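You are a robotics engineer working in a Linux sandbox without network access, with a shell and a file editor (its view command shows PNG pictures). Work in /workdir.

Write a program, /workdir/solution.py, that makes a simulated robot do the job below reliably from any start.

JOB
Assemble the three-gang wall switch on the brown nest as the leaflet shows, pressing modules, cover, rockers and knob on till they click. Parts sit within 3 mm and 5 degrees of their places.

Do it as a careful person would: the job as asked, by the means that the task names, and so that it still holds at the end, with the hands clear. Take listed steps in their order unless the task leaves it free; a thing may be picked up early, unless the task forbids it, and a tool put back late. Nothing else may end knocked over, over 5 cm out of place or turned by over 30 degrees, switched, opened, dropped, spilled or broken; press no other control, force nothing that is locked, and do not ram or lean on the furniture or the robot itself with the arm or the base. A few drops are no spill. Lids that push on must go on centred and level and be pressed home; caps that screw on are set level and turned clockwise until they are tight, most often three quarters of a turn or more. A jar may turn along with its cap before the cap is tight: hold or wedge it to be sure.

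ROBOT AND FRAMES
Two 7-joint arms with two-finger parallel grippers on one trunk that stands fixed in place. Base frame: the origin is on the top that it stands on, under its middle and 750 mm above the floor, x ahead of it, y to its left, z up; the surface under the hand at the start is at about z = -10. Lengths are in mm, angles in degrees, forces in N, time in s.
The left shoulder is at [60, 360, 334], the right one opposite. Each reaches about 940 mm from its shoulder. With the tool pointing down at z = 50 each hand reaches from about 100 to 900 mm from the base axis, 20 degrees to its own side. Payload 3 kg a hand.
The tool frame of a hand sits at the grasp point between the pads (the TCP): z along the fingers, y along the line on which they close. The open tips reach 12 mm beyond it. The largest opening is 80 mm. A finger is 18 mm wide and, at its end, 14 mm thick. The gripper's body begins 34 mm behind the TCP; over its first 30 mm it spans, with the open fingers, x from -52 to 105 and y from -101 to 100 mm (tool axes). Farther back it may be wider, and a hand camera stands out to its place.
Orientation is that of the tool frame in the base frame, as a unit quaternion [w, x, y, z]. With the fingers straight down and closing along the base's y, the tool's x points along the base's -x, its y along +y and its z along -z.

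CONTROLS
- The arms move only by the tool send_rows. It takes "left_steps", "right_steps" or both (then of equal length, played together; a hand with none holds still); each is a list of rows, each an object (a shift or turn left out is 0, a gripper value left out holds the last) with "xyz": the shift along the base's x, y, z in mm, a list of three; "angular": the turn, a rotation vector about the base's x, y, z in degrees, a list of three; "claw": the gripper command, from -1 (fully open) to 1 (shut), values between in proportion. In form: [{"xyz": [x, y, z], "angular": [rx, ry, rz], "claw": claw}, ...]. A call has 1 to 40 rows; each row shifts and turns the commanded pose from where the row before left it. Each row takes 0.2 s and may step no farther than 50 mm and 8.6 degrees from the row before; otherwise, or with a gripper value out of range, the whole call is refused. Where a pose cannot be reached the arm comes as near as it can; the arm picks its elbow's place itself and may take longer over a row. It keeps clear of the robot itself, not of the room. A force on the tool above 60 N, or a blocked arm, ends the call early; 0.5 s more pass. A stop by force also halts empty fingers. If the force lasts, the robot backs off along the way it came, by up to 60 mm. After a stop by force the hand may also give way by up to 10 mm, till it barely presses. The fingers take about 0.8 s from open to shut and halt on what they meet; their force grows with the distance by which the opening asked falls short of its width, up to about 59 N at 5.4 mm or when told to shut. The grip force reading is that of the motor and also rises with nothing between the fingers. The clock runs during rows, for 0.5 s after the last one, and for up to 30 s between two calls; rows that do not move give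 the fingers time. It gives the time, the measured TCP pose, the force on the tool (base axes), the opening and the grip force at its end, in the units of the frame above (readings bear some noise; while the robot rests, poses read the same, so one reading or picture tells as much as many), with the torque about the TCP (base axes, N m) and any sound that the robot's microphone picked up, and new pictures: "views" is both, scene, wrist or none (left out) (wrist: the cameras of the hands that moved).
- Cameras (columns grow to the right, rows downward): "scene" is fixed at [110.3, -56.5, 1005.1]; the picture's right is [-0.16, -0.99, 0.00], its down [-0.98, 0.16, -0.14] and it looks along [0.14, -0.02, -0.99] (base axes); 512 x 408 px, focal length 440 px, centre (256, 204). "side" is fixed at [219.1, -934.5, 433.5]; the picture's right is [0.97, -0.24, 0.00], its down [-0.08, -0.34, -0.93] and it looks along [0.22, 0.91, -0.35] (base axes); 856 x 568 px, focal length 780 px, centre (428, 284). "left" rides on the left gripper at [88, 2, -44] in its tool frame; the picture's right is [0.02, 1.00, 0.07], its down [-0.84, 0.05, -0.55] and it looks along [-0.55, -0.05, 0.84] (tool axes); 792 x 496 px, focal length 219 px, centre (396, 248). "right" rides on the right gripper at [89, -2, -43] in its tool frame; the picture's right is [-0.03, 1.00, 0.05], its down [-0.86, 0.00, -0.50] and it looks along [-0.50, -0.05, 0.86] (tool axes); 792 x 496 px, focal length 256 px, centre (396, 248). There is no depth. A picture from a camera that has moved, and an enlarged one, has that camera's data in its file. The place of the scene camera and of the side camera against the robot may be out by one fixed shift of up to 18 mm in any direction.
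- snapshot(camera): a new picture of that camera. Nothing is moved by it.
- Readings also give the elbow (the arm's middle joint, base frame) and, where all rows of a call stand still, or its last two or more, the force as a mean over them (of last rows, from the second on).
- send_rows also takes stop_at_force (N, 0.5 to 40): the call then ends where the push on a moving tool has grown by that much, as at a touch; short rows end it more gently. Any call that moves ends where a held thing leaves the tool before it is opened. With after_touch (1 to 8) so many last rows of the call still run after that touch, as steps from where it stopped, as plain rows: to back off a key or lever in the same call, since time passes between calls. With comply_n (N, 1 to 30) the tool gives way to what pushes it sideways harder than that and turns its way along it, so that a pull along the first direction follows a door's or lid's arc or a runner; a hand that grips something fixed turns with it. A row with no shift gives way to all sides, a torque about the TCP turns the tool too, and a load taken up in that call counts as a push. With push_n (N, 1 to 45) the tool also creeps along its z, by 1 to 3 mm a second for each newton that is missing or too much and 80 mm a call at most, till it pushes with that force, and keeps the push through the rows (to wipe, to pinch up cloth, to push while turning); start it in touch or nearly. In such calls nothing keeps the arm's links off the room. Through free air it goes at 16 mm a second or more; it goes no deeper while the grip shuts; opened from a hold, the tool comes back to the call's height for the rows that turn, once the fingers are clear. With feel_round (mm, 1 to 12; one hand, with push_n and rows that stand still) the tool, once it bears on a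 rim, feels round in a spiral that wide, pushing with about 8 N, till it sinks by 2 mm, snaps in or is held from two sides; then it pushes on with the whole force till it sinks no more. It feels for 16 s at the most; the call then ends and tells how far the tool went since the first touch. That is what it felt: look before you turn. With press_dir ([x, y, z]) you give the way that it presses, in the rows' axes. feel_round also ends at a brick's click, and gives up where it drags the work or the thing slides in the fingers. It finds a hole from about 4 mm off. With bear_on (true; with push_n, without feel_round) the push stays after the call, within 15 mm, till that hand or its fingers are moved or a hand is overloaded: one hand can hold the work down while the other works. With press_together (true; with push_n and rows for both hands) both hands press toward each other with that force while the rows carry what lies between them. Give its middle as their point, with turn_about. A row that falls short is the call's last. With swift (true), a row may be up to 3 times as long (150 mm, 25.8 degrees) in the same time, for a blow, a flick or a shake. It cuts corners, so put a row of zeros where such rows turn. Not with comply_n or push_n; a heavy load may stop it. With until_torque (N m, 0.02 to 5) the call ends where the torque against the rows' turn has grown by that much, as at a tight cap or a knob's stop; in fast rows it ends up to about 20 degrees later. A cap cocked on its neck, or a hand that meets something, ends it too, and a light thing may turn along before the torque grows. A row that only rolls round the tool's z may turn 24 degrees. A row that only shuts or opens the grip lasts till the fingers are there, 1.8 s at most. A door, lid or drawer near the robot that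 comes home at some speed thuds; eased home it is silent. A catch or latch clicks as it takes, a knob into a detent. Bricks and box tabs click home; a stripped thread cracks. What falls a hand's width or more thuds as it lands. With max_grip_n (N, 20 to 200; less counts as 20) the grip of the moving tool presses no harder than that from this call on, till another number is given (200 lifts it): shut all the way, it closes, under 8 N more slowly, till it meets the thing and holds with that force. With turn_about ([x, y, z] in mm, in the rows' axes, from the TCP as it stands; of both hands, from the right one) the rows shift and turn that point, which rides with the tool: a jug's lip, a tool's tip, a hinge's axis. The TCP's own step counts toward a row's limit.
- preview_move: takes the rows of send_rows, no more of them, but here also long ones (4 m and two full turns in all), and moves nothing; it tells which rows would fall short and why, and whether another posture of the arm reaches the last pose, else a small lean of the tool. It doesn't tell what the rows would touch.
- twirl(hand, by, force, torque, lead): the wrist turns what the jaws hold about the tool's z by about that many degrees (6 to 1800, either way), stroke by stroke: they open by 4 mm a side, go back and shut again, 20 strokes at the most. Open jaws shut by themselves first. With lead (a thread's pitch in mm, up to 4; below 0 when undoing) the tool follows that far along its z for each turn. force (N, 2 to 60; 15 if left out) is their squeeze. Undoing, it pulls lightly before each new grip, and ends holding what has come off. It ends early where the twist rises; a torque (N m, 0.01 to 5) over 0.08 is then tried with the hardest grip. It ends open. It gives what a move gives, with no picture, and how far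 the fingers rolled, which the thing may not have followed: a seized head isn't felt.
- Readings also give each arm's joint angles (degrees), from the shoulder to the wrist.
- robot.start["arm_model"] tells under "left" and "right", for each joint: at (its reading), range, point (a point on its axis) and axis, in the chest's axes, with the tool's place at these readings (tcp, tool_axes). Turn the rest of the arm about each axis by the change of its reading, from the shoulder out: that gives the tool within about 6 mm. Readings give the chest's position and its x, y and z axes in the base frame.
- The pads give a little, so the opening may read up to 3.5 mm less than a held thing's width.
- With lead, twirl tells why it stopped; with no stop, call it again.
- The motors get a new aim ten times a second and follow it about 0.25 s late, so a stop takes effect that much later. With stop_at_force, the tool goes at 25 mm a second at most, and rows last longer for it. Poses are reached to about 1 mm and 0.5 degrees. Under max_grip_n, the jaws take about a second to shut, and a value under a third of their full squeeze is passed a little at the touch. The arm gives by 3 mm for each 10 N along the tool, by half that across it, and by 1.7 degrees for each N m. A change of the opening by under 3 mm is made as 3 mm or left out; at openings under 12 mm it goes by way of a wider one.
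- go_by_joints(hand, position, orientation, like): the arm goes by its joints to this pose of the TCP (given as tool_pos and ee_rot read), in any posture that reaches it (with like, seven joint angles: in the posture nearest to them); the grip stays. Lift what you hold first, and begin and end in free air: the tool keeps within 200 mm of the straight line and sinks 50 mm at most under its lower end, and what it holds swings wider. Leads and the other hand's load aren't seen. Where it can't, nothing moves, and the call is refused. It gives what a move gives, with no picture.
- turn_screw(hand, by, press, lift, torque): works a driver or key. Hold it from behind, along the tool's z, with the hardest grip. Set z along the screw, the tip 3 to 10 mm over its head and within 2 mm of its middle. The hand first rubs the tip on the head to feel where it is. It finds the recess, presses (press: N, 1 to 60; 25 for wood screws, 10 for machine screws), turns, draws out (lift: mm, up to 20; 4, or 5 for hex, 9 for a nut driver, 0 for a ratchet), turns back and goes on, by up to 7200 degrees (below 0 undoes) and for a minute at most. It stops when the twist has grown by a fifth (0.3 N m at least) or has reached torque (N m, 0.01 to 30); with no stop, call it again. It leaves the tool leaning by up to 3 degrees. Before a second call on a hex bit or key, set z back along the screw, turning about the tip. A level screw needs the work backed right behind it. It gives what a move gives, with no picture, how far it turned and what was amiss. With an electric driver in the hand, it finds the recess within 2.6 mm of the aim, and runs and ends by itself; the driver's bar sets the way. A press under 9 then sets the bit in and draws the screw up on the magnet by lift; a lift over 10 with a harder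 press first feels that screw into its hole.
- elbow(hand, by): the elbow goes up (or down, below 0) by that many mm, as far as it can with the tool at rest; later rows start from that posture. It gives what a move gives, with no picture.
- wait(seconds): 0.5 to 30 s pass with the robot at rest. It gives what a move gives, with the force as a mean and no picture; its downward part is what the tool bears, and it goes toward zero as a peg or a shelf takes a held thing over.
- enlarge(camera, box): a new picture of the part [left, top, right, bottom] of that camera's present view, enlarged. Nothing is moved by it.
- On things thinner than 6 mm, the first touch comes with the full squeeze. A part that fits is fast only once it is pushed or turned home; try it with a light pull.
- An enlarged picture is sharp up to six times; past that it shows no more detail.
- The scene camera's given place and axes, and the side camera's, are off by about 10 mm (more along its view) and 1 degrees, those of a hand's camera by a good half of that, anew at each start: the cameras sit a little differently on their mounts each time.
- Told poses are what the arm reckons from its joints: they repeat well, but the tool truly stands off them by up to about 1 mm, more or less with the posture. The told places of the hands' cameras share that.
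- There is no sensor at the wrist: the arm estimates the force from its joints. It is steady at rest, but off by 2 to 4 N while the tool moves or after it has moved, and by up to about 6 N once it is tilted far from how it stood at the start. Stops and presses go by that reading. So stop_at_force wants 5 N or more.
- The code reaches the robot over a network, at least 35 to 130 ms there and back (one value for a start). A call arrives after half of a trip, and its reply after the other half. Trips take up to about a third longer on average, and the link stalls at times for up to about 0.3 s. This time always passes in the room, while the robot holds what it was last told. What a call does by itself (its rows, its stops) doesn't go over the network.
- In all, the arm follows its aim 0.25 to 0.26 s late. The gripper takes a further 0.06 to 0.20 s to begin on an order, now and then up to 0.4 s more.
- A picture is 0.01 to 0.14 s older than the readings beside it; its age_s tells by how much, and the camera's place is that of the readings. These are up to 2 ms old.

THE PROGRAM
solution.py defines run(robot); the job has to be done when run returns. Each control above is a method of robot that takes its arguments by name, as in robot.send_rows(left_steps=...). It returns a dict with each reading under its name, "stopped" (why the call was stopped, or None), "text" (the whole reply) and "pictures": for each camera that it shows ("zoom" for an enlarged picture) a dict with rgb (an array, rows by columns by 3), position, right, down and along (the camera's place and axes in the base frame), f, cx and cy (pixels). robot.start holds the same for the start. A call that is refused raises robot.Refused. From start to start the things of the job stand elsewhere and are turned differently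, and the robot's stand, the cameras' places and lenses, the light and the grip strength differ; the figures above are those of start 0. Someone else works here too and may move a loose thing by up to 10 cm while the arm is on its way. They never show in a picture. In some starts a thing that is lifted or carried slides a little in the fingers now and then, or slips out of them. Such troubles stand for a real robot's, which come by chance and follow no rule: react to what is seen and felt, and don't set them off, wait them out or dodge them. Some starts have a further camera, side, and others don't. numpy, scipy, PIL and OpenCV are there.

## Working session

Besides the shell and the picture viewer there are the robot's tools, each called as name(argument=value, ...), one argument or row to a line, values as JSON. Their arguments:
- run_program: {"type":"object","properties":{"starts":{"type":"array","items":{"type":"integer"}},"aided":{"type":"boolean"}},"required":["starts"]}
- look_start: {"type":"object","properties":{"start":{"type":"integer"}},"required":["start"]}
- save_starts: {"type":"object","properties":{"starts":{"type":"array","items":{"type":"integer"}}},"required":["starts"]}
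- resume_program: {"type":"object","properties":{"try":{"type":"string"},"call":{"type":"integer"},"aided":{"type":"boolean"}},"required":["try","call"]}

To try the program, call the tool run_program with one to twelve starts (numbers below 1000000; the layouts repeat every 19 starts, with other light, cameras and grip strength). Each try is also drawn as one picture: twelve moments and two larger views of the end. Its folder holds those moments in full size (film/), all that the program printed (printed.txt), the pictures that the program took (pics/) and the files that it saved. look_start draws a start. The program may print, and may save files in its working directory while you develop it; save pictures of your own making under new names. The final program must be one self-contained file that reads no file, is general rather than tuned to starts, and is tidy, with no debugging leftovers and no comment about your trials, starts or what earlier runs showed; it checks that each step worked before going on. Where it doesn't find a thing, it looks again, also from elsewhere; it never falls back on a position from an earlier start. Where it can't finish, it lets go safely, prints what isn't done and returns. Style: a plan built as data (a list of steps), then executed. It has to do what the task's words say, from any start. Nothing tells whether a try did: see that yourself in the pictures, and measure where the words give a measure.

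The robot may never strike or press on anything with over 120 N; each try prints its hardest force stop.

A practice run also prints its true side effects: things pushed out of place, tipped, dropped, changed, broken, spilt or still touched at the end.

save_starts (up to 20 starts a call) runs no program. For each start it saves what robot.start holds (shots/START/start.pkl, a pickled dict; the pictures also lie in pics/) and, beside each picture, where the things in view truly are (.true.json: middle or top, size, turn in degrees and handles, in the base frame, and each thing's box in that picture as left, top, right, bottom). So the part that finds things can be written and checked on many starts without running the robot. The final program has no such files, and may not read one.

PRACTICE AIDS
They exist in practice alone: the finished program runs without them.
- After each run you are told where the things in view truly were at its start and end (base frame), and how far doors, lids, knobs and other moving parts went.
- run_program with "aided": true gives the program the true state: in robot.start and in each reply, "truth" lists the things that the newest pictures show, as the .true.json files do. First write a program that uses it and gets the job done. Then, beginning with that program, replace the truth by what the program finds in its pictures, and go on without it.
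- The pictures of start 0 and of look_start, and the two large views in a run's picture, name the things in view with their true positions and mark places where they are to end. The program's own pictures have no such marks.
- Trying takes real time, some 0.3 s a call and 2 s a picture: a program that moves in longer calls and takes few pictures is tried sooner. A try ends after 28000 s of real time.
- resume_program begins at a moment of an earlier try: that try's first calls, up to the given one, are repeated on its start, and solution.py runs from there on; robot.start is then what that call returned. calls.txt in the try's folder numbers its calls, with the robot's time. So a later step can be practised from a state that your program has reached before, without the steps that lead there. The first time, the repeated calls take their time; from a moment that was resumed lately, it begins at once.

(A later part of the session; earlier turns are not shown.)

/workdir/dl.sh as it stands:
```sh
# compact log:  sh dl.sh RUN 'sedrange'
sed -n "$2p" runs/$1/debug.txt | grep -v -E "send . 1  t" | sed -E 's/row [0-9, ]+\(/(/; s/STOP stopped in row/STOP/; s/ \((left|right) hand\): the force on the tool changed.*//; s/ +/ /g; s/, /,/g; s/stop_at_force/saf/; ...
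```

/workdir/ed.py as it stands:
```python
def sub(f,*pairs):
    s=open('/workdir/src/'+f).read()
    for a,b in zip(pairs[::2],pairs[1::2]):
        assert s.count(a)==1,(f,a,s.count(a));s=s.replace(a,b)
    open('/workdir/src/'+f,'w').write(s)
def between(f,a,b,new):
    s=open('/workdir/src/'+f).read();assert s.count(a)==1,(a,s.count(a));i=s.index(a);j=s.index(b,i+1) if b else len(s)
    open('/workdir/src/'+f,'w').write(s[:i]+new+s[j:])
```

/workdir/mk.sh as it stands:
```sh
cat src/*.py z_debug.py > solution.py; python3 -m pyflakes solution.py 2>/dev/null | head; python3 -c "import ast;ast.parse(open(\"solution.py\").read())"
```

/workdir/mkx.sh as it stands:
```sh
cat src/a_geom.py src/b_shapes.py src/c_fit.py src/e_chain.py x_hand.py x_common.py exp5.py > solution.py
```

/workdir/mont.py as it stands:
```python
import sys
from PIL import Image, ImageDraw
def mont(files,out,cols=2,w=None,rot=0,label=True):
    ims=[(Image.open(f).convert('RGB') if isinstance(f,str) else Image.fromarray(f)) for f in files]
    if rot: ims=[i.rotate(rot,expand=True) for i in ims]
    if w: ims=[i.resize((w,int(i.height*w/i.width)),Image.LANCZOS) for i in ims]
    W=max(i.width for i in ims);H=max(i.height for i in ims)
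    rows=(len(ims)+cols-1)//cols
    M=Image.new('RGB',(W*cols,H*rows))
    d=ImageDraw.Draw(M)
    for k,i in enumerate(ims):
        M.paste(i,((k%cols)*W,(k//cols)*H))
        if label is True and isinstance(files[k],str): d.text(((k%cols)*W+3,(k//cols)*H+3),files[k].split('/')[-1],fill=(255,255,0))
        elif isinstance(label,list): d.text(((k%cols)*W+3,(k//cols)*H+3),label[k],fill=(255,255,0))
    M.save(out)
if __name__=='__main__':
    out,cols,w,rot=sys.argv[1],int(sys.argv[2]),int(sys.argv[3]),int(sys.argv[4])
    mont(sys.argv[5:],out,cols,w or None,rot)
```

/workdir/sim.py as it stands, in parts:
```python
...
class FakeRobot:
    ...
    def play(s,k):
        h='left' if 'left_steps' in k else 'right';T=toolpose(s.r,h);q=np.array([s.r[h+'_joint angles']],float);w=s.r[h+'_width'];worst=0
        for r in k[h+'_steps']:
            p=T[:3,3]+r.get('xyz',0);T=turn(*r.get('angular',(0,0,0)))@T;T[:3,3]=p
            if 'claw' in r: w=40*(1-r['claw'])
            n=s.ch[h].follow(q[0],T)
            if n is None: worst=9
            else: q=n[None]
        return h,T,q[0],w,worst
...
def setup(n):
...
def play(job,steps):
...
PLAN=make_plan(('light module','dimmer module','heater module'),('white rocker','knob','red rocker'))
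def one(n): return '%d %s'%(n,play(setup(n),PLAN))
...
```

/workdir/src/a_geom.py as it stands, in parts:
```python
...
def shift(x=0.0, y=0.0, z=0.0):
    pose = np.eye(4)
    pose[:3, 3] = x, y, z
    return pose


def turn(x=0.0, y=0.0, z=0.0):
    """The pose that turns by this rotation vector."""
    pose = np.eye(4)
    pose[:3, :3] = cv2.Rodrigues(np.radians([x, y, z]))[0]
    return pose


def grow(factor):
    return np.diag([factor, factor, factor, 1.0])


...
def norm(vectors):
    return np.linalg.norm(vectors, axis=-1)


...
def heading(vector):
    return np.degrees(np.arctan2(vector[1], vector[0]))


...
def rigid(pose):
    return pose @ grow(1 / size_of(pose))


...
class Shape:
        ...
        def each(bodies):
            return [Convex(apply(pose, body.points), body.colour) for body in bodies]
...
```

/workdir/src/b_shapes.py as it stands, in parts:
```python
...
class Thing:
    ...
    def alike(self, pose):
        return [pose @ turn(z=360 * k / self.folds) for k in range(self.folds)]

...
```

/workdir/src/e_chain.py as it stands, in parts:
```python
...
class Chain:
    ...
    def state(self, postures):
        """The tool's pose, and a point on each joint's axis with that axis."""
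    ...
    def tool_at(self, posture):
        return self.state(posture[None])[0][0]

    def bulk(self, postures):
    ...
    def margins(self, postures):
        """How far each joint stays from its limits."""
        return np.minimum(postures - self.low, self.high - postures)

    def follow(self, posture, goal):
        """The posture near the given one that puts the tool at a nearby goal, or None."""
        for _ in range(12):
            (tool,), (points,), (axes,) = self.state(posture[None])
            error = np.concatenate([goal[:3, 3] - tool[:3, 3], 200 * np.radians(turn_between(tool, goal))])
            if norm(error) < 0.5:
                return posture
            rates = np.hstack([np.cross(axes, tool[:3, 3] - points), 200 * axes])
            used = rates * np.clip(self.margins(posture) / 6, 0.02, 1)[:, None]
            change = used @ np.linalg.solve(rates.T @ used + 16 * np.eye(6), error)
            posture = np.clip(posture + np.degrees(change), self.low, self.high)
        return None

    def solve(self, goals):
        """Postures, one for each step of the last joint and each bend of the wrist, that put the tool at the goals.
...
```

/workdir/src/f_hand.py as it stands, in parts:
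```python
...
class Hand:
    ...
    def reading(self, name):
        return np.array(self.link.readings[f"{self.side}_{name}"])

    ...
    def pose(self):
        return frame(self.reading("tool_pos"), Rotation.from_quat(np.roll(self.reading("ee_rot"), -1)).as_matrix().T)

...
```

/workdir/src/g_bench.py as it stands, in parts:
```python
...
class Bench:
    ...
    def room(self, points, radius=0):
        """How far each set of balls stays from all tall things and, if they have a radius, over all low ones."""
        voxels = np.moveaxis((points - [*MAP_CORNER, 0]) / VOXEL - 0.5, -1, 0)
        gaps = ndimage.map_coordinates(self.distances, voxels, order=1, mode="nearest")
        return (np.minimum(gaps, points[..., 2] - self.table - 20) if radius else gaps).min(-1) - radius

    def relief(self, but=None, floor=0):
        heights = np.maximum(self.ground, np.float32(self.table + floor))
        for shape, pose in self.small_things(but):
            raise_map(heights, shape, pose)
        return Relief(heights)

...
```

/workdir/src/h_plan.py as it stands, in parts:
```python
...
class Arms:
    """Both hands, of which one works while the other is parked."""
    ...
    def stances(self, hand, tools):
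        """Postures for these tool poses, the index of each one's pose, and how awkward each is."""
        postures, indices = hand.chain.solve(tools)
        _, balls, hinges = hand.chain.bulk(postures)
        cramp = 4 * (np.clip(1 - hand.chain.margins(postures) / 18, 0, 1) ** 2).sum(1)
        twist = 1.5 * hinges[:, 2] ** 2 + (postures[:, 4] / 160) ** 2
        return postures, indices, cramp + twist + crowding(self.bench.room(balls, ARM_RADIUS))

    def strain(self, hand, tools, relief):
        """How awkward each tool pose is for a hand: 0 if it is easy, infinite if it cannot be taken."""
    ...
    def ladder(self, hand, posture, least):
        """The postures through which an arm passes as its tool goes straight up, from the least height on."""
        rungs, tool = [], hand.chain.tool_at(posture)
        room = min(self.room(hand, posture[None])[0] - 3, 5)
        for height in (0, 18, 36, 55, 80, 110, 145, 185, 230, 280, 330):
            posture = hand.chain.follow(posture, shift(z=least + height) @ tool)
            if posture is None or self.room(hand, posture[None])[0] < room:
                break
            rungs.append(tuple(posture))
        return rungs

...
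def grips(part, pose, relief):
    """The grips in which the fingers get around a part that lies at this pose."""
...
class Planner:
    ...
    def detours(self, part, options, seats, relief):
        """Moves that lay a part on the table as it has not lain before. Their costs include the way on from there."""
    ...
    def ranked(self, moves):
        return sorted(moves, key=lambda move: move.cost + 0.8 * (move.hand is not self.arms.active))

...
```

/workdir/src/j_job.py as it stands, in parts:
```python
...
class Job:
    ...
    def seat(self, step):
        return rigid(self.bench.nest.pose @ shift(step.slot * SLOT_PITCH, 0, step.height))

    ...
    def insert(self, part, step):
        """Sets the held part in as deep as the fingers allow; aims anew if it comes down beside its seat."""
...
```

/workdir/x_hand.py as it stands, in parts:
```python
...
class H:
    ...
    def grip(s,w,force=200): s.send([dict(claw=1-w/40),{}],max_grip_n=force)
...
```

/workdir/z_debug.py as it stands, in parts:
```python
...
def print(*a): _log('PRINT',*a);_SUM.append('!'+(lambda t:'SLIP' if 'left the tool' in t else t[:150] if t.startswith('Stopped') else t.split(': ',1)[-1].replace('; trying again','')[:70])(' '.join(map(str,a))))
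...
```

View /workdir/v/m.png

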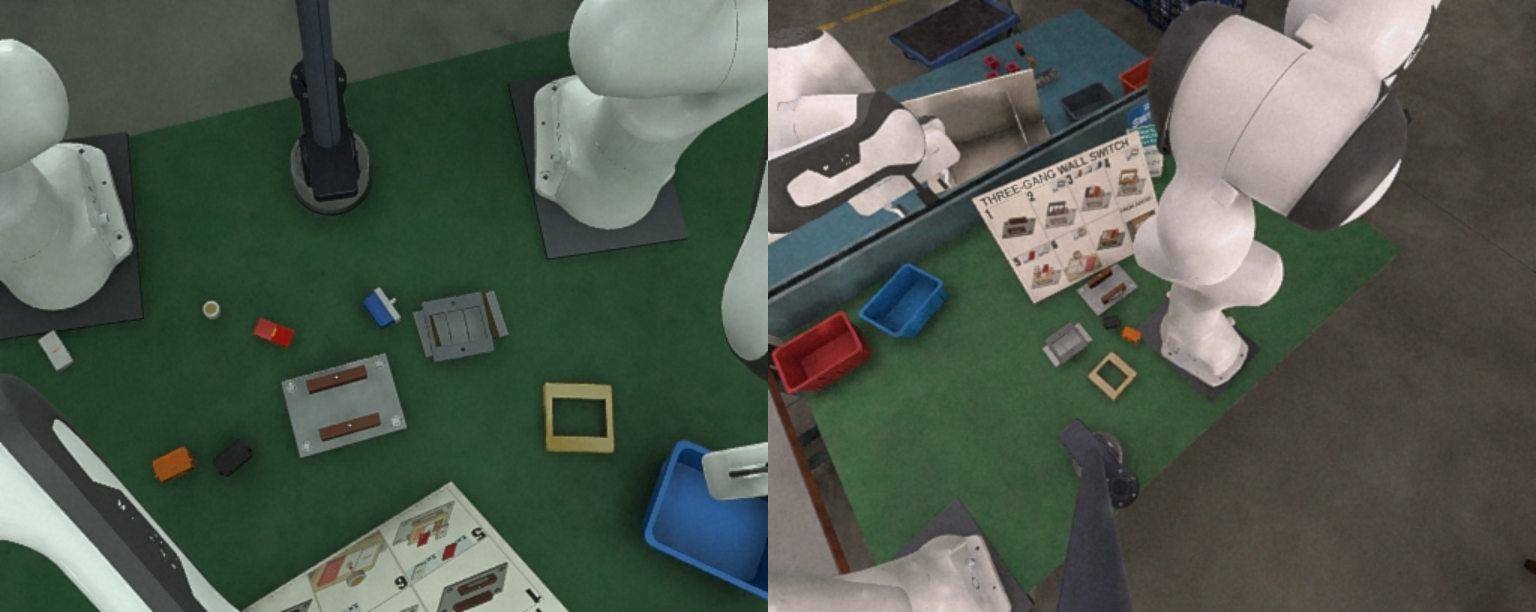

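```bash
cd /workdir && cat dev.py | head -30; cat > /tmp/s1.py <<'E'
import sys;sys.path.insert(0,'/workdir')
from sim import *
import sim
np.set_printoptions(precision=0,suppress=True,linewidth=200)
ow=Arms.way;osw=Hand.swing;oc=Hand.can_reach
def way(s,h,st,pose,*a):
    r=ow(s,h,st,pose,*a)
    if r is None: print('noway',h.side,st,pose[:3,3])
    s.last=r
    return r
def swing(h,w,st):
    r=osw(h,w,st)
    if not r: print('noswing',h.side,w,h.reading('joint angles'))
    return r
def cr(h,p):
    r=oc(h,p)
    if not r: print('noreach',h.side,h.reading('joint angles'),h.pose[:3,3],p[:3,3])
    return r
Arms.way=way;Hand.swing=swing;Hand.can_reach=cr
print(play(setup(0),PLAN[:5]))
print(play(setup(7),PLAN[:6]))
E
OMP_NUM_THREADS=1 python3 /tmp/s1.py
```

```text
import glob, pickle, sys, time
for _f in sorted(glob.glob('/workdir/src/*.py')): exec(compile(open(_f).read(),_f,'exec'))
from mont import mont
np.set_printoptions(precision=2,suppress=True,linewidth=200)
def toolpose(read,h):
    q=read[h+'_ee_rot'];T=np.eye(4);T[:3,:3]=Rotation.from_quat(q[1:]+q[:1]).as_matrix();T[:3,3]=read[h+'_tool_pos'];return T
def campose(p):
    T=np.eye(4);T[:3,:3]=Rotation.from_matrix(np.stack([p['right'],p['down'],p['along']],1)).as_matrix();T[:3,3]=p['position'];return T
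def overlay(view,items,crop=True,up=1,gain=1.0,pad=20):
    im=np.clip(view.rgb*float(gain),0,255).astype(np.uint8)
    if up!=1: im=cv2.resize(im,None,fx=up,fy=up,interpolation=cv2.INTER_CUBIC)
    P=[]
    for shape,pose in items:
        pr=EdgeProbe(view,shape,pose,1,0.12)
        if not len(pr.points): continue
        pl,su=pr.nearest(np.zeros(len(pr.points)),max(0.2,0.8/pr.scale))
        px=(pr.pixels+.5)*up-.5;P.append(px)
        for (u,v),s in zip(px,su): cv2.circle(im,(int(u*16),int(v*16)),20,(0,255,255) if s>.4 else (255,0,255),-1,cv2.LINE_AA,4)
    if crop and P:
        P=np.vstack(P);a=np.maximum(P.min(0)-pad,0).astype(int);b=(P.max(0)+pad).astype(int);im=im[a[1]:b[1],a[0]:b[0]]
    return im
def sample_ids(shape):
    """(body, i, j, share) for each edge sample"""
    out=[];pts=[]
    for k,body in enumerate(shape.solids+shape.holes):
        for ends,pair in body.edges:
            a,b=body.points[ends];n=int(norm(b-a)/shape.spacing+0.6)
            for s in (np.arange(n)+.5)/max(n,1): out.append((k,ends[0],ends[1],s));pts.append(a+s*(b-a))
    pts=np.array(pts);real=np.ones(len(pts),bool)
    for h in shape.holes: real&=h.distance(pts)>-0.02
noway right [  34.   25.   37.  168.   61.  -17. -110.] [378. -77.  39.]
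gri:R2 dim:R~8,R4 hea:R~8,R4 lig:L~8,R3 cov:NOCARRY,R2 shun1 hops57
noway right [ -35.   20.   -3.  159. -113.   -1.  -41.] [ 325. -137.   53.]
gri:R2 dim:R4 hea:R~10,R3 lig:R~5,R3 cov:R2 red:NOCARRY,R1 shun1 hops53
```

```bash
cd /workdir && cat > /tmp/s1.py <<'E'
import sys;sys.path.insert(0,'/workdir')
from sim import *
np.set_printoptions(precision=0,suppress=True,linewidth=200)
ow=Arms.way
def way(s,h,st,pose,above,tips,lift=0):
    r=ow(s,h,st,pose,above,tips,lift)
    if r is None:
        print('noway',h.side,st,tp2(h.chain.tool_at(st)),'->',tp2(pose),above,'range',h.chain.low,h.chain.high)
        L=s.ladder(h,st,0);print(' ups',len(L),np.array(L)[-1:],s.room(h,np.array([st,*L])))
        goals,_,eff=s.stances(h,pose[None])
        for g in goals[np.argsort(eff)[:np.isfinite(eff).sum()][:12:3]]: L=s.ladder(h,g,above);print(' goal',g,len(L),s.room(h,np.array([g,*L])))
    return r
def tp2(T): return '%s yaw%.0f tilt%.0f'%(T[:3,3],heading(T[:3,1])-90,np.degrees(np.arcsin(np.clip(T[2,0],-1,1))))
Arms.way=way
print(play(setup(0),PLAN[:5]))
print(play(setup(7),PLAN[:6]))
E
OMP_NUM_THREADS=1 python3 /tmp/s1.py
```

```text
noway right [  34.   25.   37.  168.   61.  -17. -110.] [ 194. -138.    7.] yaw-241 tilt0 -> [378. -77.  39.] yaw-264 tilt0 21.65116287941156 range [-164.  -99. -164.    6. -164.  -33. -209.] [164.  99. 164. 174. 164. 179. 119.]
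 ups 2 [[  43.   17.   31.  169.   67.   -9. -112.]] [12. 12. 14.]
 goal [ 44.  19.  -1. 150.   2.  11. -56.] 11 [ 91. 101.  99.  98.  97.  97.  98. 101. 107. 116. 129. 130.]
 goal [ 32.  19.   7. 150. -11.  12. -46.] 11 [ 91. 101.  99.  98.  97.  97.  98. 102. 107. 116. 129. 131.]
 goal [ 61.  20. -14. 149.  23.  13. -71.] 11 [ 91. 102. 100.  98.  97.  97.  98. 102. 108. 117. 129. 134.]
 goal [ 14.  21.  21. 148. -32.  14. -31.] 11 [ 91. 102. 101.  99.  98.  97.  99. 102. 108. 117. 130. 136.]
gri:R2 dim:R~8,R4 hea:R~8,R4 lig:L~8,R3 cov:NOCARRY,R2 shun1 hops57
noway right [ -35.   20.   -3.  159. -113.   -1.  -41.] [ 296. -445.   12.] yaw-245 tilt0 -> [ 325. -137.   53.] yaw84 tilt0 17.100001330708345 range [-164.  -99. -164.    6. -164.  -33. -209.] [164.  99. 164. 174. 164. 179. 119.]
 ups 2 [[-22.  15. -18. 166. -92.  -4. -61.]] [68. 68. 33.]
 goal [103.  18. -49. 159.  59.  16. -86.] 11 [ 70.  60.  51.  48.  48.  53.  59.  67.  77.  92. 106. 123.]
 goal [ 94.  15. -42. 160.  51.  13. -81.] 11 [ 66.  56.  46.  47.  48.  53.  59.  67.  77.  92. 106. 123.]
 goal [ -8.  14.  36. 161. -46.  11. -11.] 11 [ 62.  53.  44.  49.  50.  52.  56.  62.  72.  88. 103. 121.]
 goal [ 78.  12. -29. 162.  38.   9. -71.] 11 [ 58.  50.  44.  44.  46.  48.  52.  59.  70.  86. 102. 119.]
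gri:R2 dim:R4 hea:R~10,R3 lig:R~5,R3 cov:R2 red:NOCARRY,R1 shun1 hops53
```

```bash
cd /workdir && cat ed.py && cat > e1.py <<'E'
from ed import *
sub('src/e_chain.py','''        """The posture near the given one that puts the tool at a nearby goal, or None."""
''','''        """The postures, nearest first, that put the tool at a nearby goal and are not far from the given one."""
        found, moved = list(self.solve(goal[None])[0]), posture
''','''self.state(posture[None])
            error =''','''self.state(moved[None])
            error =''','''                return posture
            rates''','''                found.append(moved)
                break
            rates''','''self.margins(posture) / 6''','''self.margins(moved) / 6''','''            posture = np.clip(posture + np.degrees(change), self.low, self.high)
        return None
''','''            moved = np.clip(moved + np.degrees(change), self.low, self.high)
        return sorted((each for each in found if norm(each - posture) < 70), key=lambda each: norm(each - posture))
''')
sub('src/h_plan.py','''            posture = hand.chain.follow(posture, shift(z=least + height) @ tool)
            if posture is None or self.room(hand, posture[None])[0] < room:
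''','''            options = hand.chain.follow(posture, shift(z=least + height) @ tool)
            posture = next((each for each in options if self.room(hand, each[None])[0] >= room), None)
            if posture is None:
''')
sub('sim.py','''            if n is None: worst=9
            else: q=n[None]''','''            if not n: worst=9
            else: q=n[0][None]''')
E
python3 e1.py; cat > /tmp/s2.py <<'E'
import sys;sys.path.insert(0,'/workdir')
from sim import *
np.set_printoptions(precision=1,suppress=True,linewidth=200)
def tp2(T): return '%s yaw%.0f tilt%.0f'%(T[:3,3],heading(T[:3,1])-90,np.degrees(np.arcsin(np.clip(T[2,0],-1,1))))
job=setup(11);b=job.bench
for s in PLAN[:6]: p=b.things[s.part];p.pose=job.seat(s)@grow(b.size);p.seated=True
s=PLAN[6];part=b.things[s.part];rel=b.relief(part);opts=grips(part,part.pose,rel)
print(part.middle,heading(part.pose[:3,1]))
takes=rigid(part.pose)@np.array([g.hold for g in opts])
for h in job.arms.hands:
    for g,t,e in zip(opts,takes,job.arms.strain(h,takes,rel)):
        if np.isfinite(e): print(h.side,'w%.0f bite%.1f c%.1f'%(g.width,g.bite,g.cost),tp2(t),'%.1f'%e)
seats=np.array(part.alike(job.seat(s)))
for m in job.planner.ranked(job.planner.detours(part,opts,seats,rel))[:8]: print(m.hand.side,'%.1f'%m.cost,m.goal[2,:3],tp2(m.goal@m.grip.hold))
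E
OMP_NUM_THREADS=1 python3 /tmp/s2.py; OMP_NUM_THREADS=1 python3 sim.py 0 7
```

```text
def sub(f,*pairs):
    s=open('/workdir/src/'+f).read()
    for a,b in zip(pairs[::2],pairs[1::2]):
        assert s.count(a)==1,(f,a,s.count(a));s=s.replace(a,b)
    open('/workdir/src/'+f,'w').write(s)
def between(f,a,b,new):
    s=open('/workdir/src/'+f).read();assert s.count(a)==1,(a,s.count(a));i=s.index(a);j=s.index(b,i+1) if b else len(s)
    open('/workdir/src/'+f,'w').write(s[:i]+new+s[j:])
[ 183.  -370.    -2.7] -154.0
left w22 bite3.3 c1.9 [ 184.3 -369.4    8.5] yaw-154 tilt-27 2.0
right w22 bite3.3 c1.9 [ 184.3 -369.4    8.5] yaw-154 tilt-27 2.7
right 28.6 [ 0.  -1.   0.1] [ 357.  -430.1   18.3] yaw-90 tilt60
right 28.7 [ 0.  -1.   0.1] [ 364.9 -426.9   18.3] yaw-45 tilt60
right 28.8 [ 0.  -1.   0.1] [ 364.9 -290.9   18.3] yaw-45 tilt60
right 28.8 [ 0.  -1.   0.1] [ 357.  -294.1   18.3] yaw-90 tilt60
right 28.8 [ 0.  -1.   0.1] [ 357.  -271.9   18.3] yaw90 tilt60
right 28.8 [ 0.  -1.   0.1] [ 308.9 -170.9   18.3] yaw-45 tilt60
right 28.9 [ 0.  -1.   0.1] [ 349.1 -426.9   18.3] yaw-135 tilt60
right 28.9 [ 0.  -1.   0.1] [ 357.  -407.9   18.3] yaw90 tilt60
0 gri:R2 dim:R~8,R4 hea:R~8,R4 lig:L~8,R3 cov:NOCARRY,R2 red:FAIL225[7s] whi:FAIL360[6s] kno:FAIL345 shun33 hops57
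7 gri:R2 dim:R4 hea:R~10,R3 lig:R~5,R3 cov:R2 red:NOCARRY,R1 whi:FAIL360[6s] kno:FAIL360[6s] shun20 hops53Traceback (most recent call last):
  File "/workdir/e1.py", line 2, in <module>
    sub('src/e_chain.py','''        """The posture near the given one that puts the tool at a nearby goal, or None."""
    ~~~^^^^^^^^^^^^^^^^^^^^^^^^^^^^^^^^^^^^^^^^^^^^^^^^^^^^^^^^^^^^^^^^^^^^^^^^^^^^^^^^^^^^^^^^^^^^^^^^^^^^^^^^^^^^^^^
    ''','''        """The postures, nearest first, that put the tool at a nearby goal and are not far from the given one."""
    ^^^^^^^^^^^^^^^^^^^^^^^^^^^^^^^^^^^^^^^^^^^^^^^^^^^^^^^^^^^^^^^^^^^^^^^^^^^^^^^^^^^^^^^^^^^^^^^^^^^^^^^^^^^^^^^^^^^^^^^^
    ...<9 lines>...
            return sorted((each for each in found if norm(each - posture) < 70), key=lambda each: norm(each - posture))
            ^^^^^^^^^^^^^^^^^^^^^^^^^^^^^^^^^^^^^^^^^^^^^^^^^^^^^^^^^^^^^^^^^^^^^^^^^^^^^^^^^^^^^^^^^^^^^^^^^^^^^^^^^^^
    ''')
    ^^^^
  File "/workdir/ed.py", line 2, in sub
    s=open('/workdir/src/'+f).read()
      ~~~~^^^^^^^^^^^^^^^^^^^
FileNotFoundError: [Errno 2] No such file or directory: '/workdir/src/src/e_chain.py'
```

```bash
cd /workdir && sed -i "s#sub('src/#sub('#; s#sub('sim.py'#sub('../sim.py'#" e1.py && cat >> e1.py <<'E'
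between('h_plan.py','''        for (x, y), lean, side in itertools.product(part.rests''','''        places = np.reshape([rigid''','''        leans = np.array([(8, 0), *((0, lean) for lean in (0, 8, 16, *part.leans))])
        for (x, y), lean in itertools.product(part.rests, (*leans, *-leans)):
            least = 0.9 if norm(lean) in part.leans else max(rigid(part.pose)[2, 2] - 0.3, -0.5)
            for rest in part.alike(turn(x=x, y=y))[::max(part.folds // 2, 1)]:
                if not lean.any() or rest[2, 2] > least:
                    attitudes[(*rest[2, :3].round(2), *lean)] = turn(*lean) @ rest @ grow(bench.size)
''')
E
python3 e1.py;OMP_NUM_THREADS=1 python3 sim.py 0 7 11 14 && sh mk.sh
```

```text
0 gri:R2 dim:R~8,R4 hea:R~8,R4 lig:L~8,R3 cov:R2 red:R1 whi:R1 kno:L3 shun0 hops85
7 gri:R2 dim:R4 hea:R~10,R3 lig:R~5,R3 cov:R2 red:R1 whi:R2 kno:L0 shun0 hops85
11 gri:R1 dim:R4 hea:R4 lig:L~7,R3 cov:R2 red:R2 whi:R~8,R1 kno:L0 shun0 hops100
14 gri:L2 dim:R~23,R~8,R2[10s] hea:dragr55,L~17,L~15,L~15,L~15,L~15,L~15[34s] lig:L~25,L~10,L4[9s] cov:L2 red:R~13,R~13,R~13,R~13,R~13,R~13,R~13[34s] whi:R~7,R3 kno:FAIL259 shun1 hops191
```

run_program(
  starts=[11,14,15,16],
  aided=true,
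)

```text
start 11: the program ran to its end; ended at 1926 s after 1355 calls; force stops 0; side effects: none; picture: runs/038_start11/film.png
truly, at the start (base frame, mm): grid frame middle [231.0, 128.0, 8.0], turned -88.0 degrees; light switch module middle [348.0, -168.0, 4.0], turned -149.0 degrees; dimmer module middle [192.0, 41.0, 4.0], turned -65.0 degrees; heater switch module middle [345.0, -238.0, 4.0], turned -163.0 degrees; cover frame middle [366.0, 255.0, -1.0], turned -101.0 degrees; white rocker middle [183.0, -370.0, -2.0], turned -64.0 degrees; red rocker middle [202.0, -101.0, -2.0], turned -30.0 degrees; dimmer knob middle [161.0, -174.0, 0.0], turned -42.0 degrees; switch leaflet middle [575.0, -65.0, 120.0], turned -68.0 degrees; switch bench bin middle [510.0, 385.0, 23.0], turned -124.0 degrees; boxed wall switch middle [625.0, -351.0, 95.0], turned -85.0 degrees; boxed wall switch middle [627.0, -351.0, 55.0], turned -88.0 degrees; boxed wall switch middle [629.0, -351.0, 14.0], turned -91.0 degrees; switch bench bin middle [523.0, 605.0, 23.0], turned -112.0 degrees
truly, at the end (base frame, mm): grid frame middle [306.0, -28.0, 29.0], turned -82.0 degrees; light switch module middle [303.0, -6.0, 28.0], turned 98.0 degrees; dimmer module middle [306.0, -28.0, 32.0], turned 98.0 degrees; heater switch module middle [309.0, -50.0, 27.0], turned 98.0 degrees; cover frame middle [306.0, -28.0, 33.0], turned -82.0 degrees; white rocker middle [167.0, -370.0, -2.0], turned -76.0 degrees; red rocker middle [309.0, -50.0, 40.0], turned -82.0 degrees; dimmer knob middle [161.0, -174.0, 0.0], turned -42.0 degrees
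ldh wkr table -6.2 size 0.968 grid:R dimm:R snap11 heat:R snap12 ligh:R~ ligh:R snap13 cove:R snap13 red :R snap17 noswing nogo noswingx2 nogo noswingx2 nogo !no hand could grip it where it layx5 noswing nogo !no hand could grip it where it layx10 !neither hand can get there !no hand could grip it where it layx8 !Stopped because the white rocker could not be fitted. Not fitted: knob, white rocker. | 1680 s

start 14: the program ran to its end; ended at 1588 s after 1363 calls; force stops 21, the hardest at 78 N; side effects: none; picture: runs/038_start14/film.png
truly, at the start (base frame, mm): grid frame middle [252.0, -121.0, 13.0], turned -96.0 degrees; light switch module middle [212.0, -237.0, 9.0], turned -31.0 degrees; dimmer module middle [365.0, -656.0, 9.0], turned -161.0 degrees; heater switch module middle [151.0, -248.0, 9.0], turned -72.0 degrees; cover frame middle [113.0, -145.0, 4.0], turned 3.0 degrees; white rocker middle [117.0, -494.0, 3.0], turned -118.0 degrees; red rocker middle [162.0, -645.0, 3.0], turned -83.0 degrees; dimmer knob middle [159.0, -398.0, 5.0], turned 67.0 degrees; switch bench bin middle [614.0, 93.0, 28.0], turned -73.0 degrees; switch leaflet middle [439.0, -354.0, 128.0], turned -105.0 degrees
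truly, at the end (base frame, mm): grid frame middle [294.0, -296.0, 34.0], turned -96.0 degrees; light switch module middle [212.0, -237.0, 9.0], turned -31.0 degrees; dimmer module middle [278.0, 18.0, 17.0], turned 88.0 degrees; heater switch module middle [151.0, -248.0, 9.0], turned -72.0 degrees; cover frame middle [113.0, -145.0, 4.0], turned 3.0 degrees; white rocker middle [117.0, -494.0, 3.0], turned -118.0 degrees; red rocker middle [162.0, -645.0, 3.0], turned -83.0 degrees; dimmer knob middle [159.0, -398.0, 5.0], turned 67.0 degrees; boxed wall switch middle [528.0, -678.0, 97.0], turned -120.0 degrees; boxed wall switch middle [530.0, -679.0, 58.0], turned -123.0 degrees; switch leaflet middle [433.0, -361.0, 128.0], turned -103.0 degrees
ldh wkr table -1.6 size 0.969 grid:L !it is not where it was dimm:R~x2 dimm:R !stopped (right hand): the force on the tool passed its limit at 64 N ( dimm:R !stopped (right hand): the force on the tool passed its limit at 68 N ( dimm:R !stopped (right hand): the force on the tool passed its limit at 68 N ( dimm:R !stopped (right hand): the force on the tool passed its limit at 69 N ( dimm:R !stopped (right hand): the force on the tool passed its limit at 69 N ( dimm:R !stopped (right hand): the force on the tool passed its limit at 78 N ( dimm:R !stopped (right hand): the force on the tool passed its limit at 75 N ( dimm:R !stopped (right hand): the force on the tool passed its limit at 72 N ( dimm:R !stopped (right hand): the force on the tool passed its limit at 75 N ( dimm:R !stopped (right hand): the force on the tool passed its limit at 74 N ( dimm:R !stopped (right hand): the force | 1177 s

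start 15: the program ran to its end; ended at 684 s after 627 calls; force stops 0; side effects: none; picture: runs/038_start15/film.png
truly, at the start (base frame, mm): grid frame middle [192.0, 179.0, 6.0], turned -96.0 degrees; light switch module middle [156.0, -11.0, 3.0], turned -109.0 degrees; dimmer module middle [276.0, -81.0, 3.0], turned 109.0 degrees; heater switch module middle [239.0, -140.0, 3.0], turned 80.0 degrees; cover frame middle [354.0, 229.0, -3.0], turned 107.0 degrees; white rocker middle [386.0, 23.0, -4.0], turned 161.0 degrees; red rocker middle [371.0, -157.0, -4.0], turned -2.0 degrees; dimmer knob middle [280.0, -297.0, -1.0], turned 21.0 degrees; switch leaflet middle [545.0, 74.0, 133.0], turned -87.0 degrees; switch bench bin middle [577.0, 430.0, 22.0], turned -73.0 degrees; boxed wall switch middle [604.0, -372.0, 88.0], turned -121.0 degrees; boxed wall switch middle [606.0, -373.0, 49.0], turned -124.0 degrees; boxed wall switch middle [608.0, -374.0, 11.0], turned -127.0 degrees; switch bench bin middle [535.0, 645.0, 22.0], turned -79.0 degrees; strip leaflet middle [867.0, 80.0, 133.0], turned 100.0 degrees
truly, at the end (base frame, mm): grid frame middle [265.0, 12.0, 28.0], turned -87.0 degrees; light switch module middle [264.0, 35.0, 26.0], turned 93.0 degrees; dimmer module middle [265.0, 12.0, 31.0], turned 92.0 degrees; heater switch module middle [266.0, -11.0, 26.0], turned -87.0 degrees; cover frame middle [265.0, 12.0, 32.0], turned 93.0 degrees; white rocker middle [264.0, 35.0, 40.0], turned 93.0 degrees; red rocker middle [266.0, -11.0, 40.0], turned -87.0 degrees; dimmer knob middle [265.0, 12.0, 48.0], turned 12.0 degrees
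ldh wkr table -8.1 size 0.996 !it is not where it was grid:R dimm:R snap24 heat:L snap34 ligh:L~ ligh:L snap27 cove:L snap26 red :L snap42 whit:L snap38 knob:L snap28 | 550 s

start 16: the program ran to its end; ended at 645 s after 566 calls; force stops 0; side effects: none; picture: runs/038_start16/film.png
truly, at the start (base frame, mm): grid frame middle [328.0, 93.0, 14.0], turned -97.0 degrees; light switch module middle [238.0, -301.0, 10.0], turned 24.0 degrees; dimmer module middle [452.0, -13.0, 10.0], turned -86.0 degrees; heater switch module middle [283.0, 14.0, 10.0], turned -5.0 degrees; cover frame middle [478.0, 102.0, 5.0], turned -142.0 degrees; white rocker middle [213.0, -120.0, 4.0], turned -172.0 degrees; red rocker middle [273.0, -67.0, 4.0], turned -102.0 degrees; dimmer knob middle [480.0, -127.0, 6.0], turned 43.0 degrees; switch bench bin middle [669.0, 277.0, 30.0], turned -99.0 degrees; switch leaflet middle [645.0, -90.0, 134.0], turned -93.0 degrees; boxed wall switch middle [579.0, -475.0, 88.0], turned -129.0 degrees; boxed wall switch middle [580.0, -476.0, 52.0], turned -132.0 degrees; boxed wall switch middle [582.0, -478.0, 17.0], turned -135.0 degrees; switch bench bin middle [764.0, 499.0, 30.0], turned -86.0 degrees
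truly, at the end (base frame, mm): grid frame middle [367.0, -83.0, 34.0], turned -97.0 degrees; light switch module middle [370.0, -61.0, 32.0], turned 83.0 degrees; dimmer module middle [367.0, -83.0, 37.0], turned 83.0 degrees; heater switch module middle [365.0, -104.0, 32.0], turned -97.0 degrees; cover frame middle [367.0, -83.0, 38.0], turned -97.0 degrees; white rocker middle [370.0, -61.0, 46.0], turned -97.0 degrees; red rocker middle [365.0, -104.0, 46.0], turned -97.0 degrees; dimmer knob middle [367.0, -83.0, 53.0], turned 42.0 degrees
ldh wkr table -0.2 size 0.950 grid:R dimm:R snap32 heat:R snap28 ligh:L~ ligh:L snap24 cove:L snap1 red :L~ red :L snap24 whit:L snap10 knob:L snap12 | 523 s
```

```bash
cd /workdir && sh dl.sh 038_start11 '/DONE red/,+75p' 230 | cut -c1-230
```

```text
sed: -e expression #1, char 16: extra characters after command
```

View /workdir/runs/038_start14/film.png

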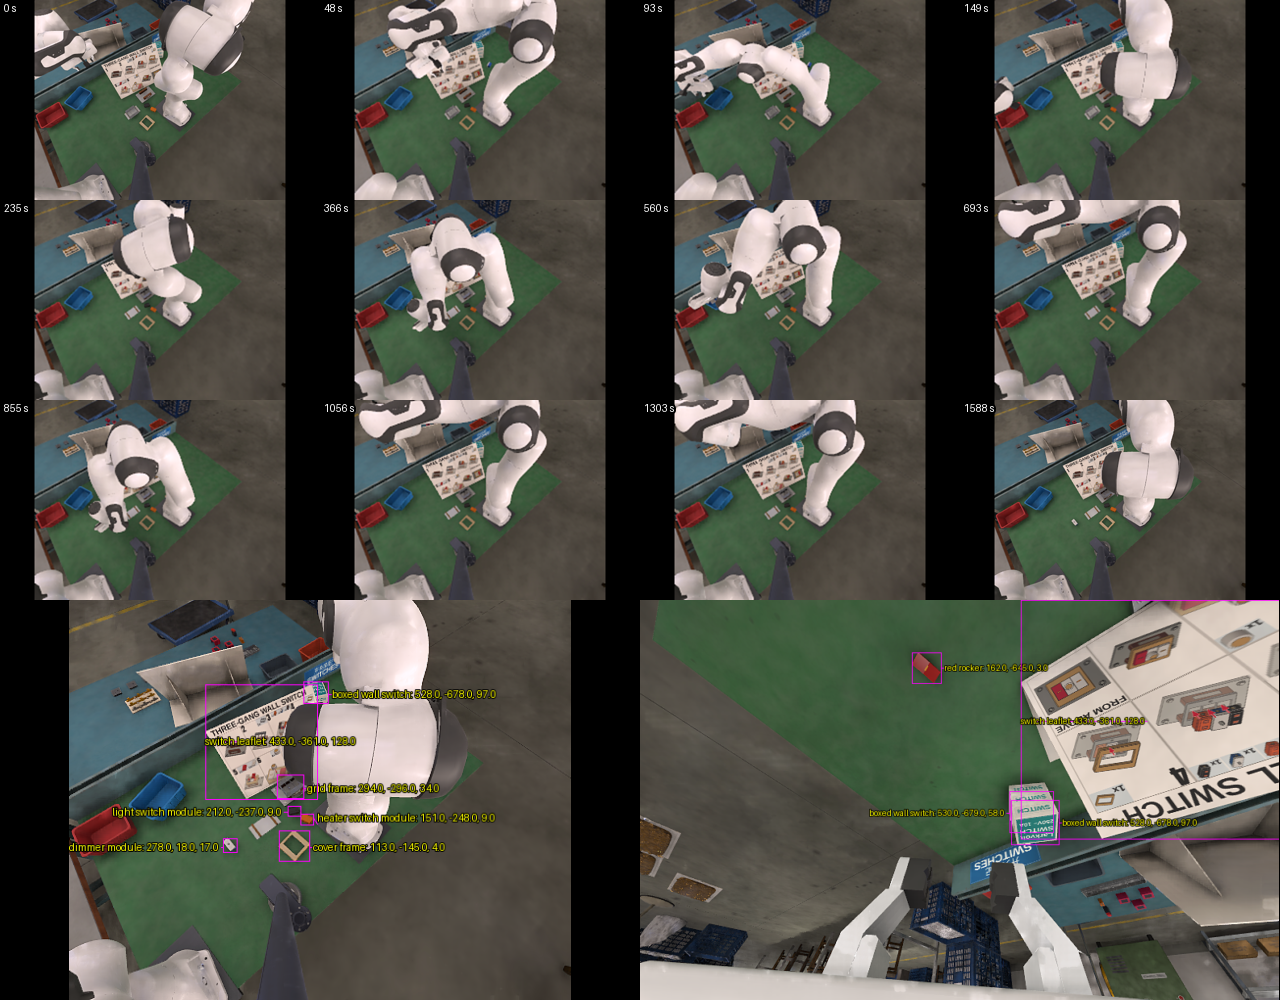

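```bash
cd /workdir && n=$(grep -n "passed its limit" runs/038_start14/debug.txt | head -1 | cut -d: -f1); sh dl.sh 038_start14 "$((n-22)),$((n+8))" 260; grep -E "MOVE" runs/038_start14/debug.txt | head -8 | cut -c1-200
```

```text
 291 r 6 saf: 7 t307 [276.1,16.1,30.5] F [-2.0,-0.6,-0.6] w 27.6 
 291 r 2 t308 [276.2,16.2,30.6] F [-1.9,-0.6,-0.5] w 20.9 
 293 r 3 t310 [276.0,16.2,67.1] F [-0.7,1.2,-1.1] w 20.9 
 293 go_b r 0 t311 [333.2,53.3,125.9] F [-0.4,0.8,0.1] w 20.9 q [ 57 10 0 146 4 12 50] 
 295 r 8 t313 [387.7,76.5,195.9] F [0.7,0.5,-0.4] w 20.9 
 296 r 8 t315 [441.1,84.0,275.5] F [-0.4,0.8,-0.2] w 20.9 
 298 r 8 t318 [490.5,72.9,357.8] F [2.5,0.4,-1.0] w 20.9 
 299 r 8 t320 [526.8,49.3,445.3] F [0.2,2.4,0.0] w 20.9 
 301 r 8 t322 [560.4,5.2,528.6] F [2.6,1.0,-0.4] w 20.9 
 302 r 8 t324 [583.0,-53.0,607.8] F [1.5,1.8,-0.7] w 20.9 
 303 r 8 t326 [592.5,-123.4,677.5] F [1.1,5.2,-0.4] w 20.9 
 304 go_b r 0 t328 [604.2,-152.2,603.6] F [2.3,2.0,0.5] w 20.9 q [ 41 -15 -7 130 49 -24 -38] 
 305 go_b r 0 t329 [606.5,-170.4,560.2] F [0.6,2.4,1.0] w 20.9 q [ 34 -13 -1 131 59 -24 -47] 
 306 go_b r 0 t330 [605.1,-191.0,514.2] F [0.9,1.8,-0.8] w 20.9 q [ 25 -12 7 132 68 -24 -56] 
 306 go_b r 0 t331 [601.1,-213.8,466.1] F [2.1,1.3,-1.7] w 20.9 q [ 19 -10 13 135 74 -25 -61] 
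 307 go_b r 0 t332 [591.1,-237.5,417.9] F [1.0,1.3,0.5] w 20.9 q [ 11 -9 19 137 82 -25 -68] 
 308 go_b r 0 t333 [575.3,-260.9,370.1] F [-0.2,0.7,-0.1] w 20.9 q [ 4 -7 25 138 92 -25 -76] 
 308 go_b r 0 t334 [555.0,-282.2,325.5] F [0.2,1.4,0.3] w 20.9 q [ -3 -5 32 139 100 -26 -84] 
 309 go_b r 0 t335 [528.2,-300.7,282.7] F [0.8,0.4,-0.3] w 20.9 q [ -3 -4 30 142 106 -26 -88] 
 310 go_b r 0 t336 [509.6,-308.3,267.6] F [5.4,0.7,6.6] w 20.9 q [ -2 -3 28 140 119 -26 -101] STOP stopped (right hand): the force on the tool passed its limit at 64 N (the readings are from after the stop); the command
 310 PRINT dimmer: stopped (right hand): the force on the tool passed its limit at 64 N (the readings are from after the stop); the commanded pose is now the measured one; trying again
 312 r 5 t338 [508.5,-308.5,279.9] F [0.7,0.8,-1.2] w 20.9 
 313 go_b r 0 t340 [541.3,-253.7,293.8] F [1.3,0.0,-1.0] w 20.9 q [ 7 -5 23 140 108 -19 -85] 
 314 go_b r 0 t341 [551.6,-181.7,304.1] F [1.4,1.1,-0.1] w 20.9 q [ 9 -5 24 139 101 -10 -73] 
 314 go_b r 0 t342 [536.6,-105.4,306.4] F [0.8,1.2,-0.8] w 20.9 q [ 21 -6 18 142 79 -2 -46] 
 315 go_b r 0 t344 [497.5,-38.5,297.7] F [0.7,1.5,-0.6] w 20.9 q [ 29 -6 13 143 62 7 -24] 
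 316 go_b r 0 t345 [440.7,10.3,280.3] F [0.5,0.3,-0.2] w 20.9 q [ 35 -7 12 144 48 15 -3] 
 164 MOVE grid frame left seat cost 1.4 w25 take [ 253.4 -120.5   11.2] yaw-6 tilt0 put [ 293.5 -296.8   42.6] yaw-6 tilt0
 166 MOVE grid frame left seat cost 0.0 w24 take [ 251.6 -120.8   16.8] yaw-6 tilt-0 put [ 293.5 -296.8   37. ] yaw-6 tilt-0
 192 MOVE dimmer module right DETOUR cost 23.1 w47 take [ 366.5 -655.1   13.7] yaw-161 tilt24 put [ 198.3 -705.7   13.5] yaw-135 tilt24
 226 MOVE dimmer module right DETOUR cost 21.7 w47 take [ 308.4 -604.4   12.9] yaw27 tilt-0 put [279.2  15.2  12.7] yaw45 tilt-0
 266 MOVE dimmer module right DETOUR cost 7.5 w46 take [281.3  16.3  13.5] yaw-135 tilt-21 put [277.   16.3  22.8] yaw90 tilt58
 287 MOVE dimmer module right seat cost 1.8 w22 take [276.5  13.3  30.3] yaw-0 tilt0 put [ 293.6 -296.3   50.4] yaw-6 tilt0
 326 MOVE dimmer module right seat cost 1.8 w22 take [275.9  15.8  31.3] yaw-0 tilt0 put [ 293.5 -296.3   50.4] yaw-6 tilt-1
 367 MOVE dimmer module right seat cost 1.8 w22 take [276.   16.3  30.8] yaw-0 tilt-0 put [ 293.6 -296.3   50.4] yaw-6 tilt-1
```

```bash
cd /workdir && sh dl.sh 038_start11 '/DONE red/,+60' 260
```

```text
 376 DONE red rocker
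 379 go_b r 0 t436 [430.5,-5.1,209.7] F [-2.1,0.7,0.4] w 14.0 q [ 45 0 0 149 9 7 -38] 
 380 go_b r 0 t438 [534.4,-18.2,356.4] F [-1.6,-1.3,1.2] w 14.0 q [ 51 -6 -12 142 18 -3 -31] 
 380 go_b r 0 t439 [605.5,-95.1,511.3] F [-3.0,-2.4,2.2] w 14.0 q [ 53 -12 -20 135 27 -13 -23] 
 381 go_b r 0 t440 [635.1,-224.1,643.8] F [-4.4,-2.4,1.5] w 14.0 q [ 50 -17 -25 128 33 -23 -11] 
 381 go_b r 0 t441 [628.4,-283.0,448.5] F [-2.8,-1.1,1.6] w 14.0 q [ 38 -8 -14 135 67 -26 -8] 
 382 go_b r 0 t444 [538.8,-360.7,258.0] F [-1.0,-0.3,0.1] w 14.0 q [ 35 1 -14 143 98 -28 -3] 
 382 go_b r 0 t445 [369.1,-402.1,125.7] F [-0.2,-0.6,0.5] w 14.0 q [ 10 10 9 151 127 -30 6] 
 382 REFUSED go_by_joints was refused: it found no way there; nothing moved
 383 go_b r 0 t446 [273.6,-395.3,92.9] F [0.5,0.2,0.1] w 14.0 q [ 2 15 15 155 142 -31 9] 
 383 REFUSED go_by_joints was refused: it found no way there; nothing moved
 383 go_b r 0 t447 [226.5,-384.2,84.9] F [0.5,-0.9,1.0] w 14.0 q [ -1 17 17 157 151 -31 10] 
 383 REFUSED go_by_joints was refused: it found no way there; nothing moved
 384 preview right hand would fall short: (row 2: the arm would meet the robots body; short by 10.0 mm and 2.0 degrees; no clear posture reaches the last pose from here; it does with the tool turned by [4.0,14.0,-5.0] degrees about the base axes)
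 384 NOSWING right [ 49 5 2 157 -1 18 -46] [ 55 -17 -28 127 38 -24 -16] [ -6 20 22 159 157 -32 12]
 384 NOGO right [ 182.9 -369.8 9.3] yaw-154 tilt-27
 384 go_b r 0 t449 [403.6,-384.8,95.6] F [-0.5,-0.3,0.2] w 14.0 q [ -2 8 14 153 122 -10 12] 
 385 go_b r 0 t450 [518.5,-340.6,174.5] F [-1.3,-1.7,0.5] w 14.0 q [-14 -1 22 150 88 12 21] 
 386 go_b r 0 t453 [491.3,-323.2,298.0] F [0.2,-0.4,0.2] w 14.0 q [-20 -20 20 144 25 55 32] 
 386 go_b r 0 t454 [407.8,-512.0,344.4] F [1.1,0.5,0.4] w 14.0 q [-39 -32 12 147 14 64 10] 
 387 go_b r 0 t456 [250.8,-620.0,380.2] F [-0.4,-0.6,0.4] w 14.0 q [-56 -43 2 150 1 73 -10] 
 387 r 2 t458 [249.7,-619.8,380.2] F [-0.4,-0.7,0.3] w 14.0 
 388 go_b l 0 t459 [447.6,451.2,395.6] F [1.2,1.0,-0.3] w 29.7 q [ -5 -27 0 137 -20 75 3] 
 388 go_b l 0 t460 [495.4,294.9,378.1] F [1.9,0.4,-0.7] w 29.7 q [ 5 -17 11 131 -21 74 0] 
 389 go_b l 0 t462 [474.1,115.1,347.2] F [1.9,0.7,-0.3] w 29.7 q [ 16 -7 23 124 -23 73 -2] 
 389 go_b l 0 t463 [457.8,-40.7,273.2] F [1.4,0.2,0.4] w 29.7 q [ 22 12 29 113 -22 66 -19] 
 390 go_b l 0 t464 [390.9,-183.1,194.6] F [0.9,1.3,-0.8] w 29.7 q [ 30 30 33 102 -22 58 -38] 
 391 go_b l 0 t466 [291.6,-294.4,120.1] F [0.1,0.7,0.0] w 29.7 q [ 37 48 38 92 -20 50 -56] 
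 391 REFUSED go_by_joints was refused: it found no way there; nothing moved
 391 REFUSED go_by_joints was refused: it found no way there; nothing moved
 392 l 7 t468 [236.9,-336.5,84.5] F [0.7,-1.1,0.3] w 29.7 
 392 REFUSED go_by_joints was refused: it found no way there; nothing moved
 392 preview left hand would fall short: (row 3: the arm would meet the robots body; short by 14.0 mm and 2.0 degrees; no clear posture reaches the last pose from here)
 392 NOSWING left [-25 -47 -23 150 -17 76 8] [ 18 -7 21 125 -23 73 -1] [ 43 67 44 81 -20 42 -75]
 393 l 5 t471 [237.9,-337.3,163.1] F [0.4,-1.1,-0.2] w 29.7 
 393 REFUSED go_by_joints was refused: it found no way there; nothing moved
 393 preview left hand would fall short: (row 4: the arm would meet the robots body; short by 8.0 mm and 1.0 degrees; no clear posture reaches the last pose from here)
 393 NOSWING left [ 36 51 47 87 -19 52 -64] [ 41 62 46 83 -19 44 -74]
 393 NOGO left [ 182.9 -369.8 9.3] yaw-154 tilt-27
 397 l 16 t475 [237.9,-336.7,444.2] F [1.2,0.5,-1.1] w 29.7 q [ 37 43 60 60 -18 87 -59] 
 397 REFUSED go_by_joints was refused: it found no way there; nothing moved
 398 go_b l 0 t476 [198.7,-341.5,427.1] F [1.4,-0.6,-0.4] w 29.7 q [ 40 39 53 65 -10 83 -40] 
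 398 REFUSED go_by_joints was refused: it found no way there; nothing moved
 398 go_b l 0 t478 [184.6,-342.5,419.4] F [1.6,-0.7,0.4] w 29.7 q [ 41 38 52 67 -8 81 -30] 
 398 REFUSED go_by_joints was refused: it found no way there; nothing moved
 398 preview left hand would fall short: (row 1: the arm would meet the other arm; short by 4.0 mm and 3.0 degrees; no clear posture reaches the last pose from here; it does with the tool turned by [-15.0,26.0,3.0] degrees about the base axes)
 398 NOSWING left [ 36 44 62 60 -20 87 -59] [ 65 11 3 100 48 56 95]
 399 l 5 t479 [184.2,-342.8,498.1] F [1.3,-0.3,-0.3] w 29.7 
 399 REFUSED go_by_joints was refused: it found no way there; nothing moved
 399 REFUSED go_by_joints was refused: it found no way there; nothing moved
 399 REFUSED go_by_joints was refused: it found no way there; nothing moved
 399 REFUSED go_by_joints was refused: it found no way there; nothing moved
 399 preview left hand would fall short: (row 1: the arm would meet the other arm; short by 10.0 mm and 4.0 degrees; no clear posture reaches the last pose from here; it does with the tool turned by [-12.0,-6.0,6.0] degrees about the base axes)
 399 NOSWING left [ 51 43 50 44 -10 97 -27] [ 65 13 4 104 52 51 89]
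 399 NOGO left [ 227.9 -301.8 149.2] yaw50 tilt45
 400 go_b l 0 t482 [243.7,-369.9,322.3] F [0.5,-0.1,-0.3] w 29.7 q [55 60 32 35 8 97 19] 
 401 go_b l 0 t484 [263.9,-362.0,148.7] F [1.0,-0.6,0.6] w 29.7 q [58 78 23 26 18 96 66] 
 401 l 2 t484 [264.8,-361.7,149.6] F [0.9,-0.6,0.0] w 29.7 
 403 recognise white rocker v74 0.85 fit#195 q0.91 [ 183.2 -369.5 -6.1] yaw-243.8 tilt0.0 d [ 0.3 -0. 0.1]
 405 go_b l 0 t488 [206.7,-363.7,49.5] F [0.3,-1.8,0.3] w 29.7 q [62 66 9 64 49 71 55] 
 405 l 2 t488 [206.5,-362.5,30.8] F [1.3,-1.2,-0.1] w 29.7 
```

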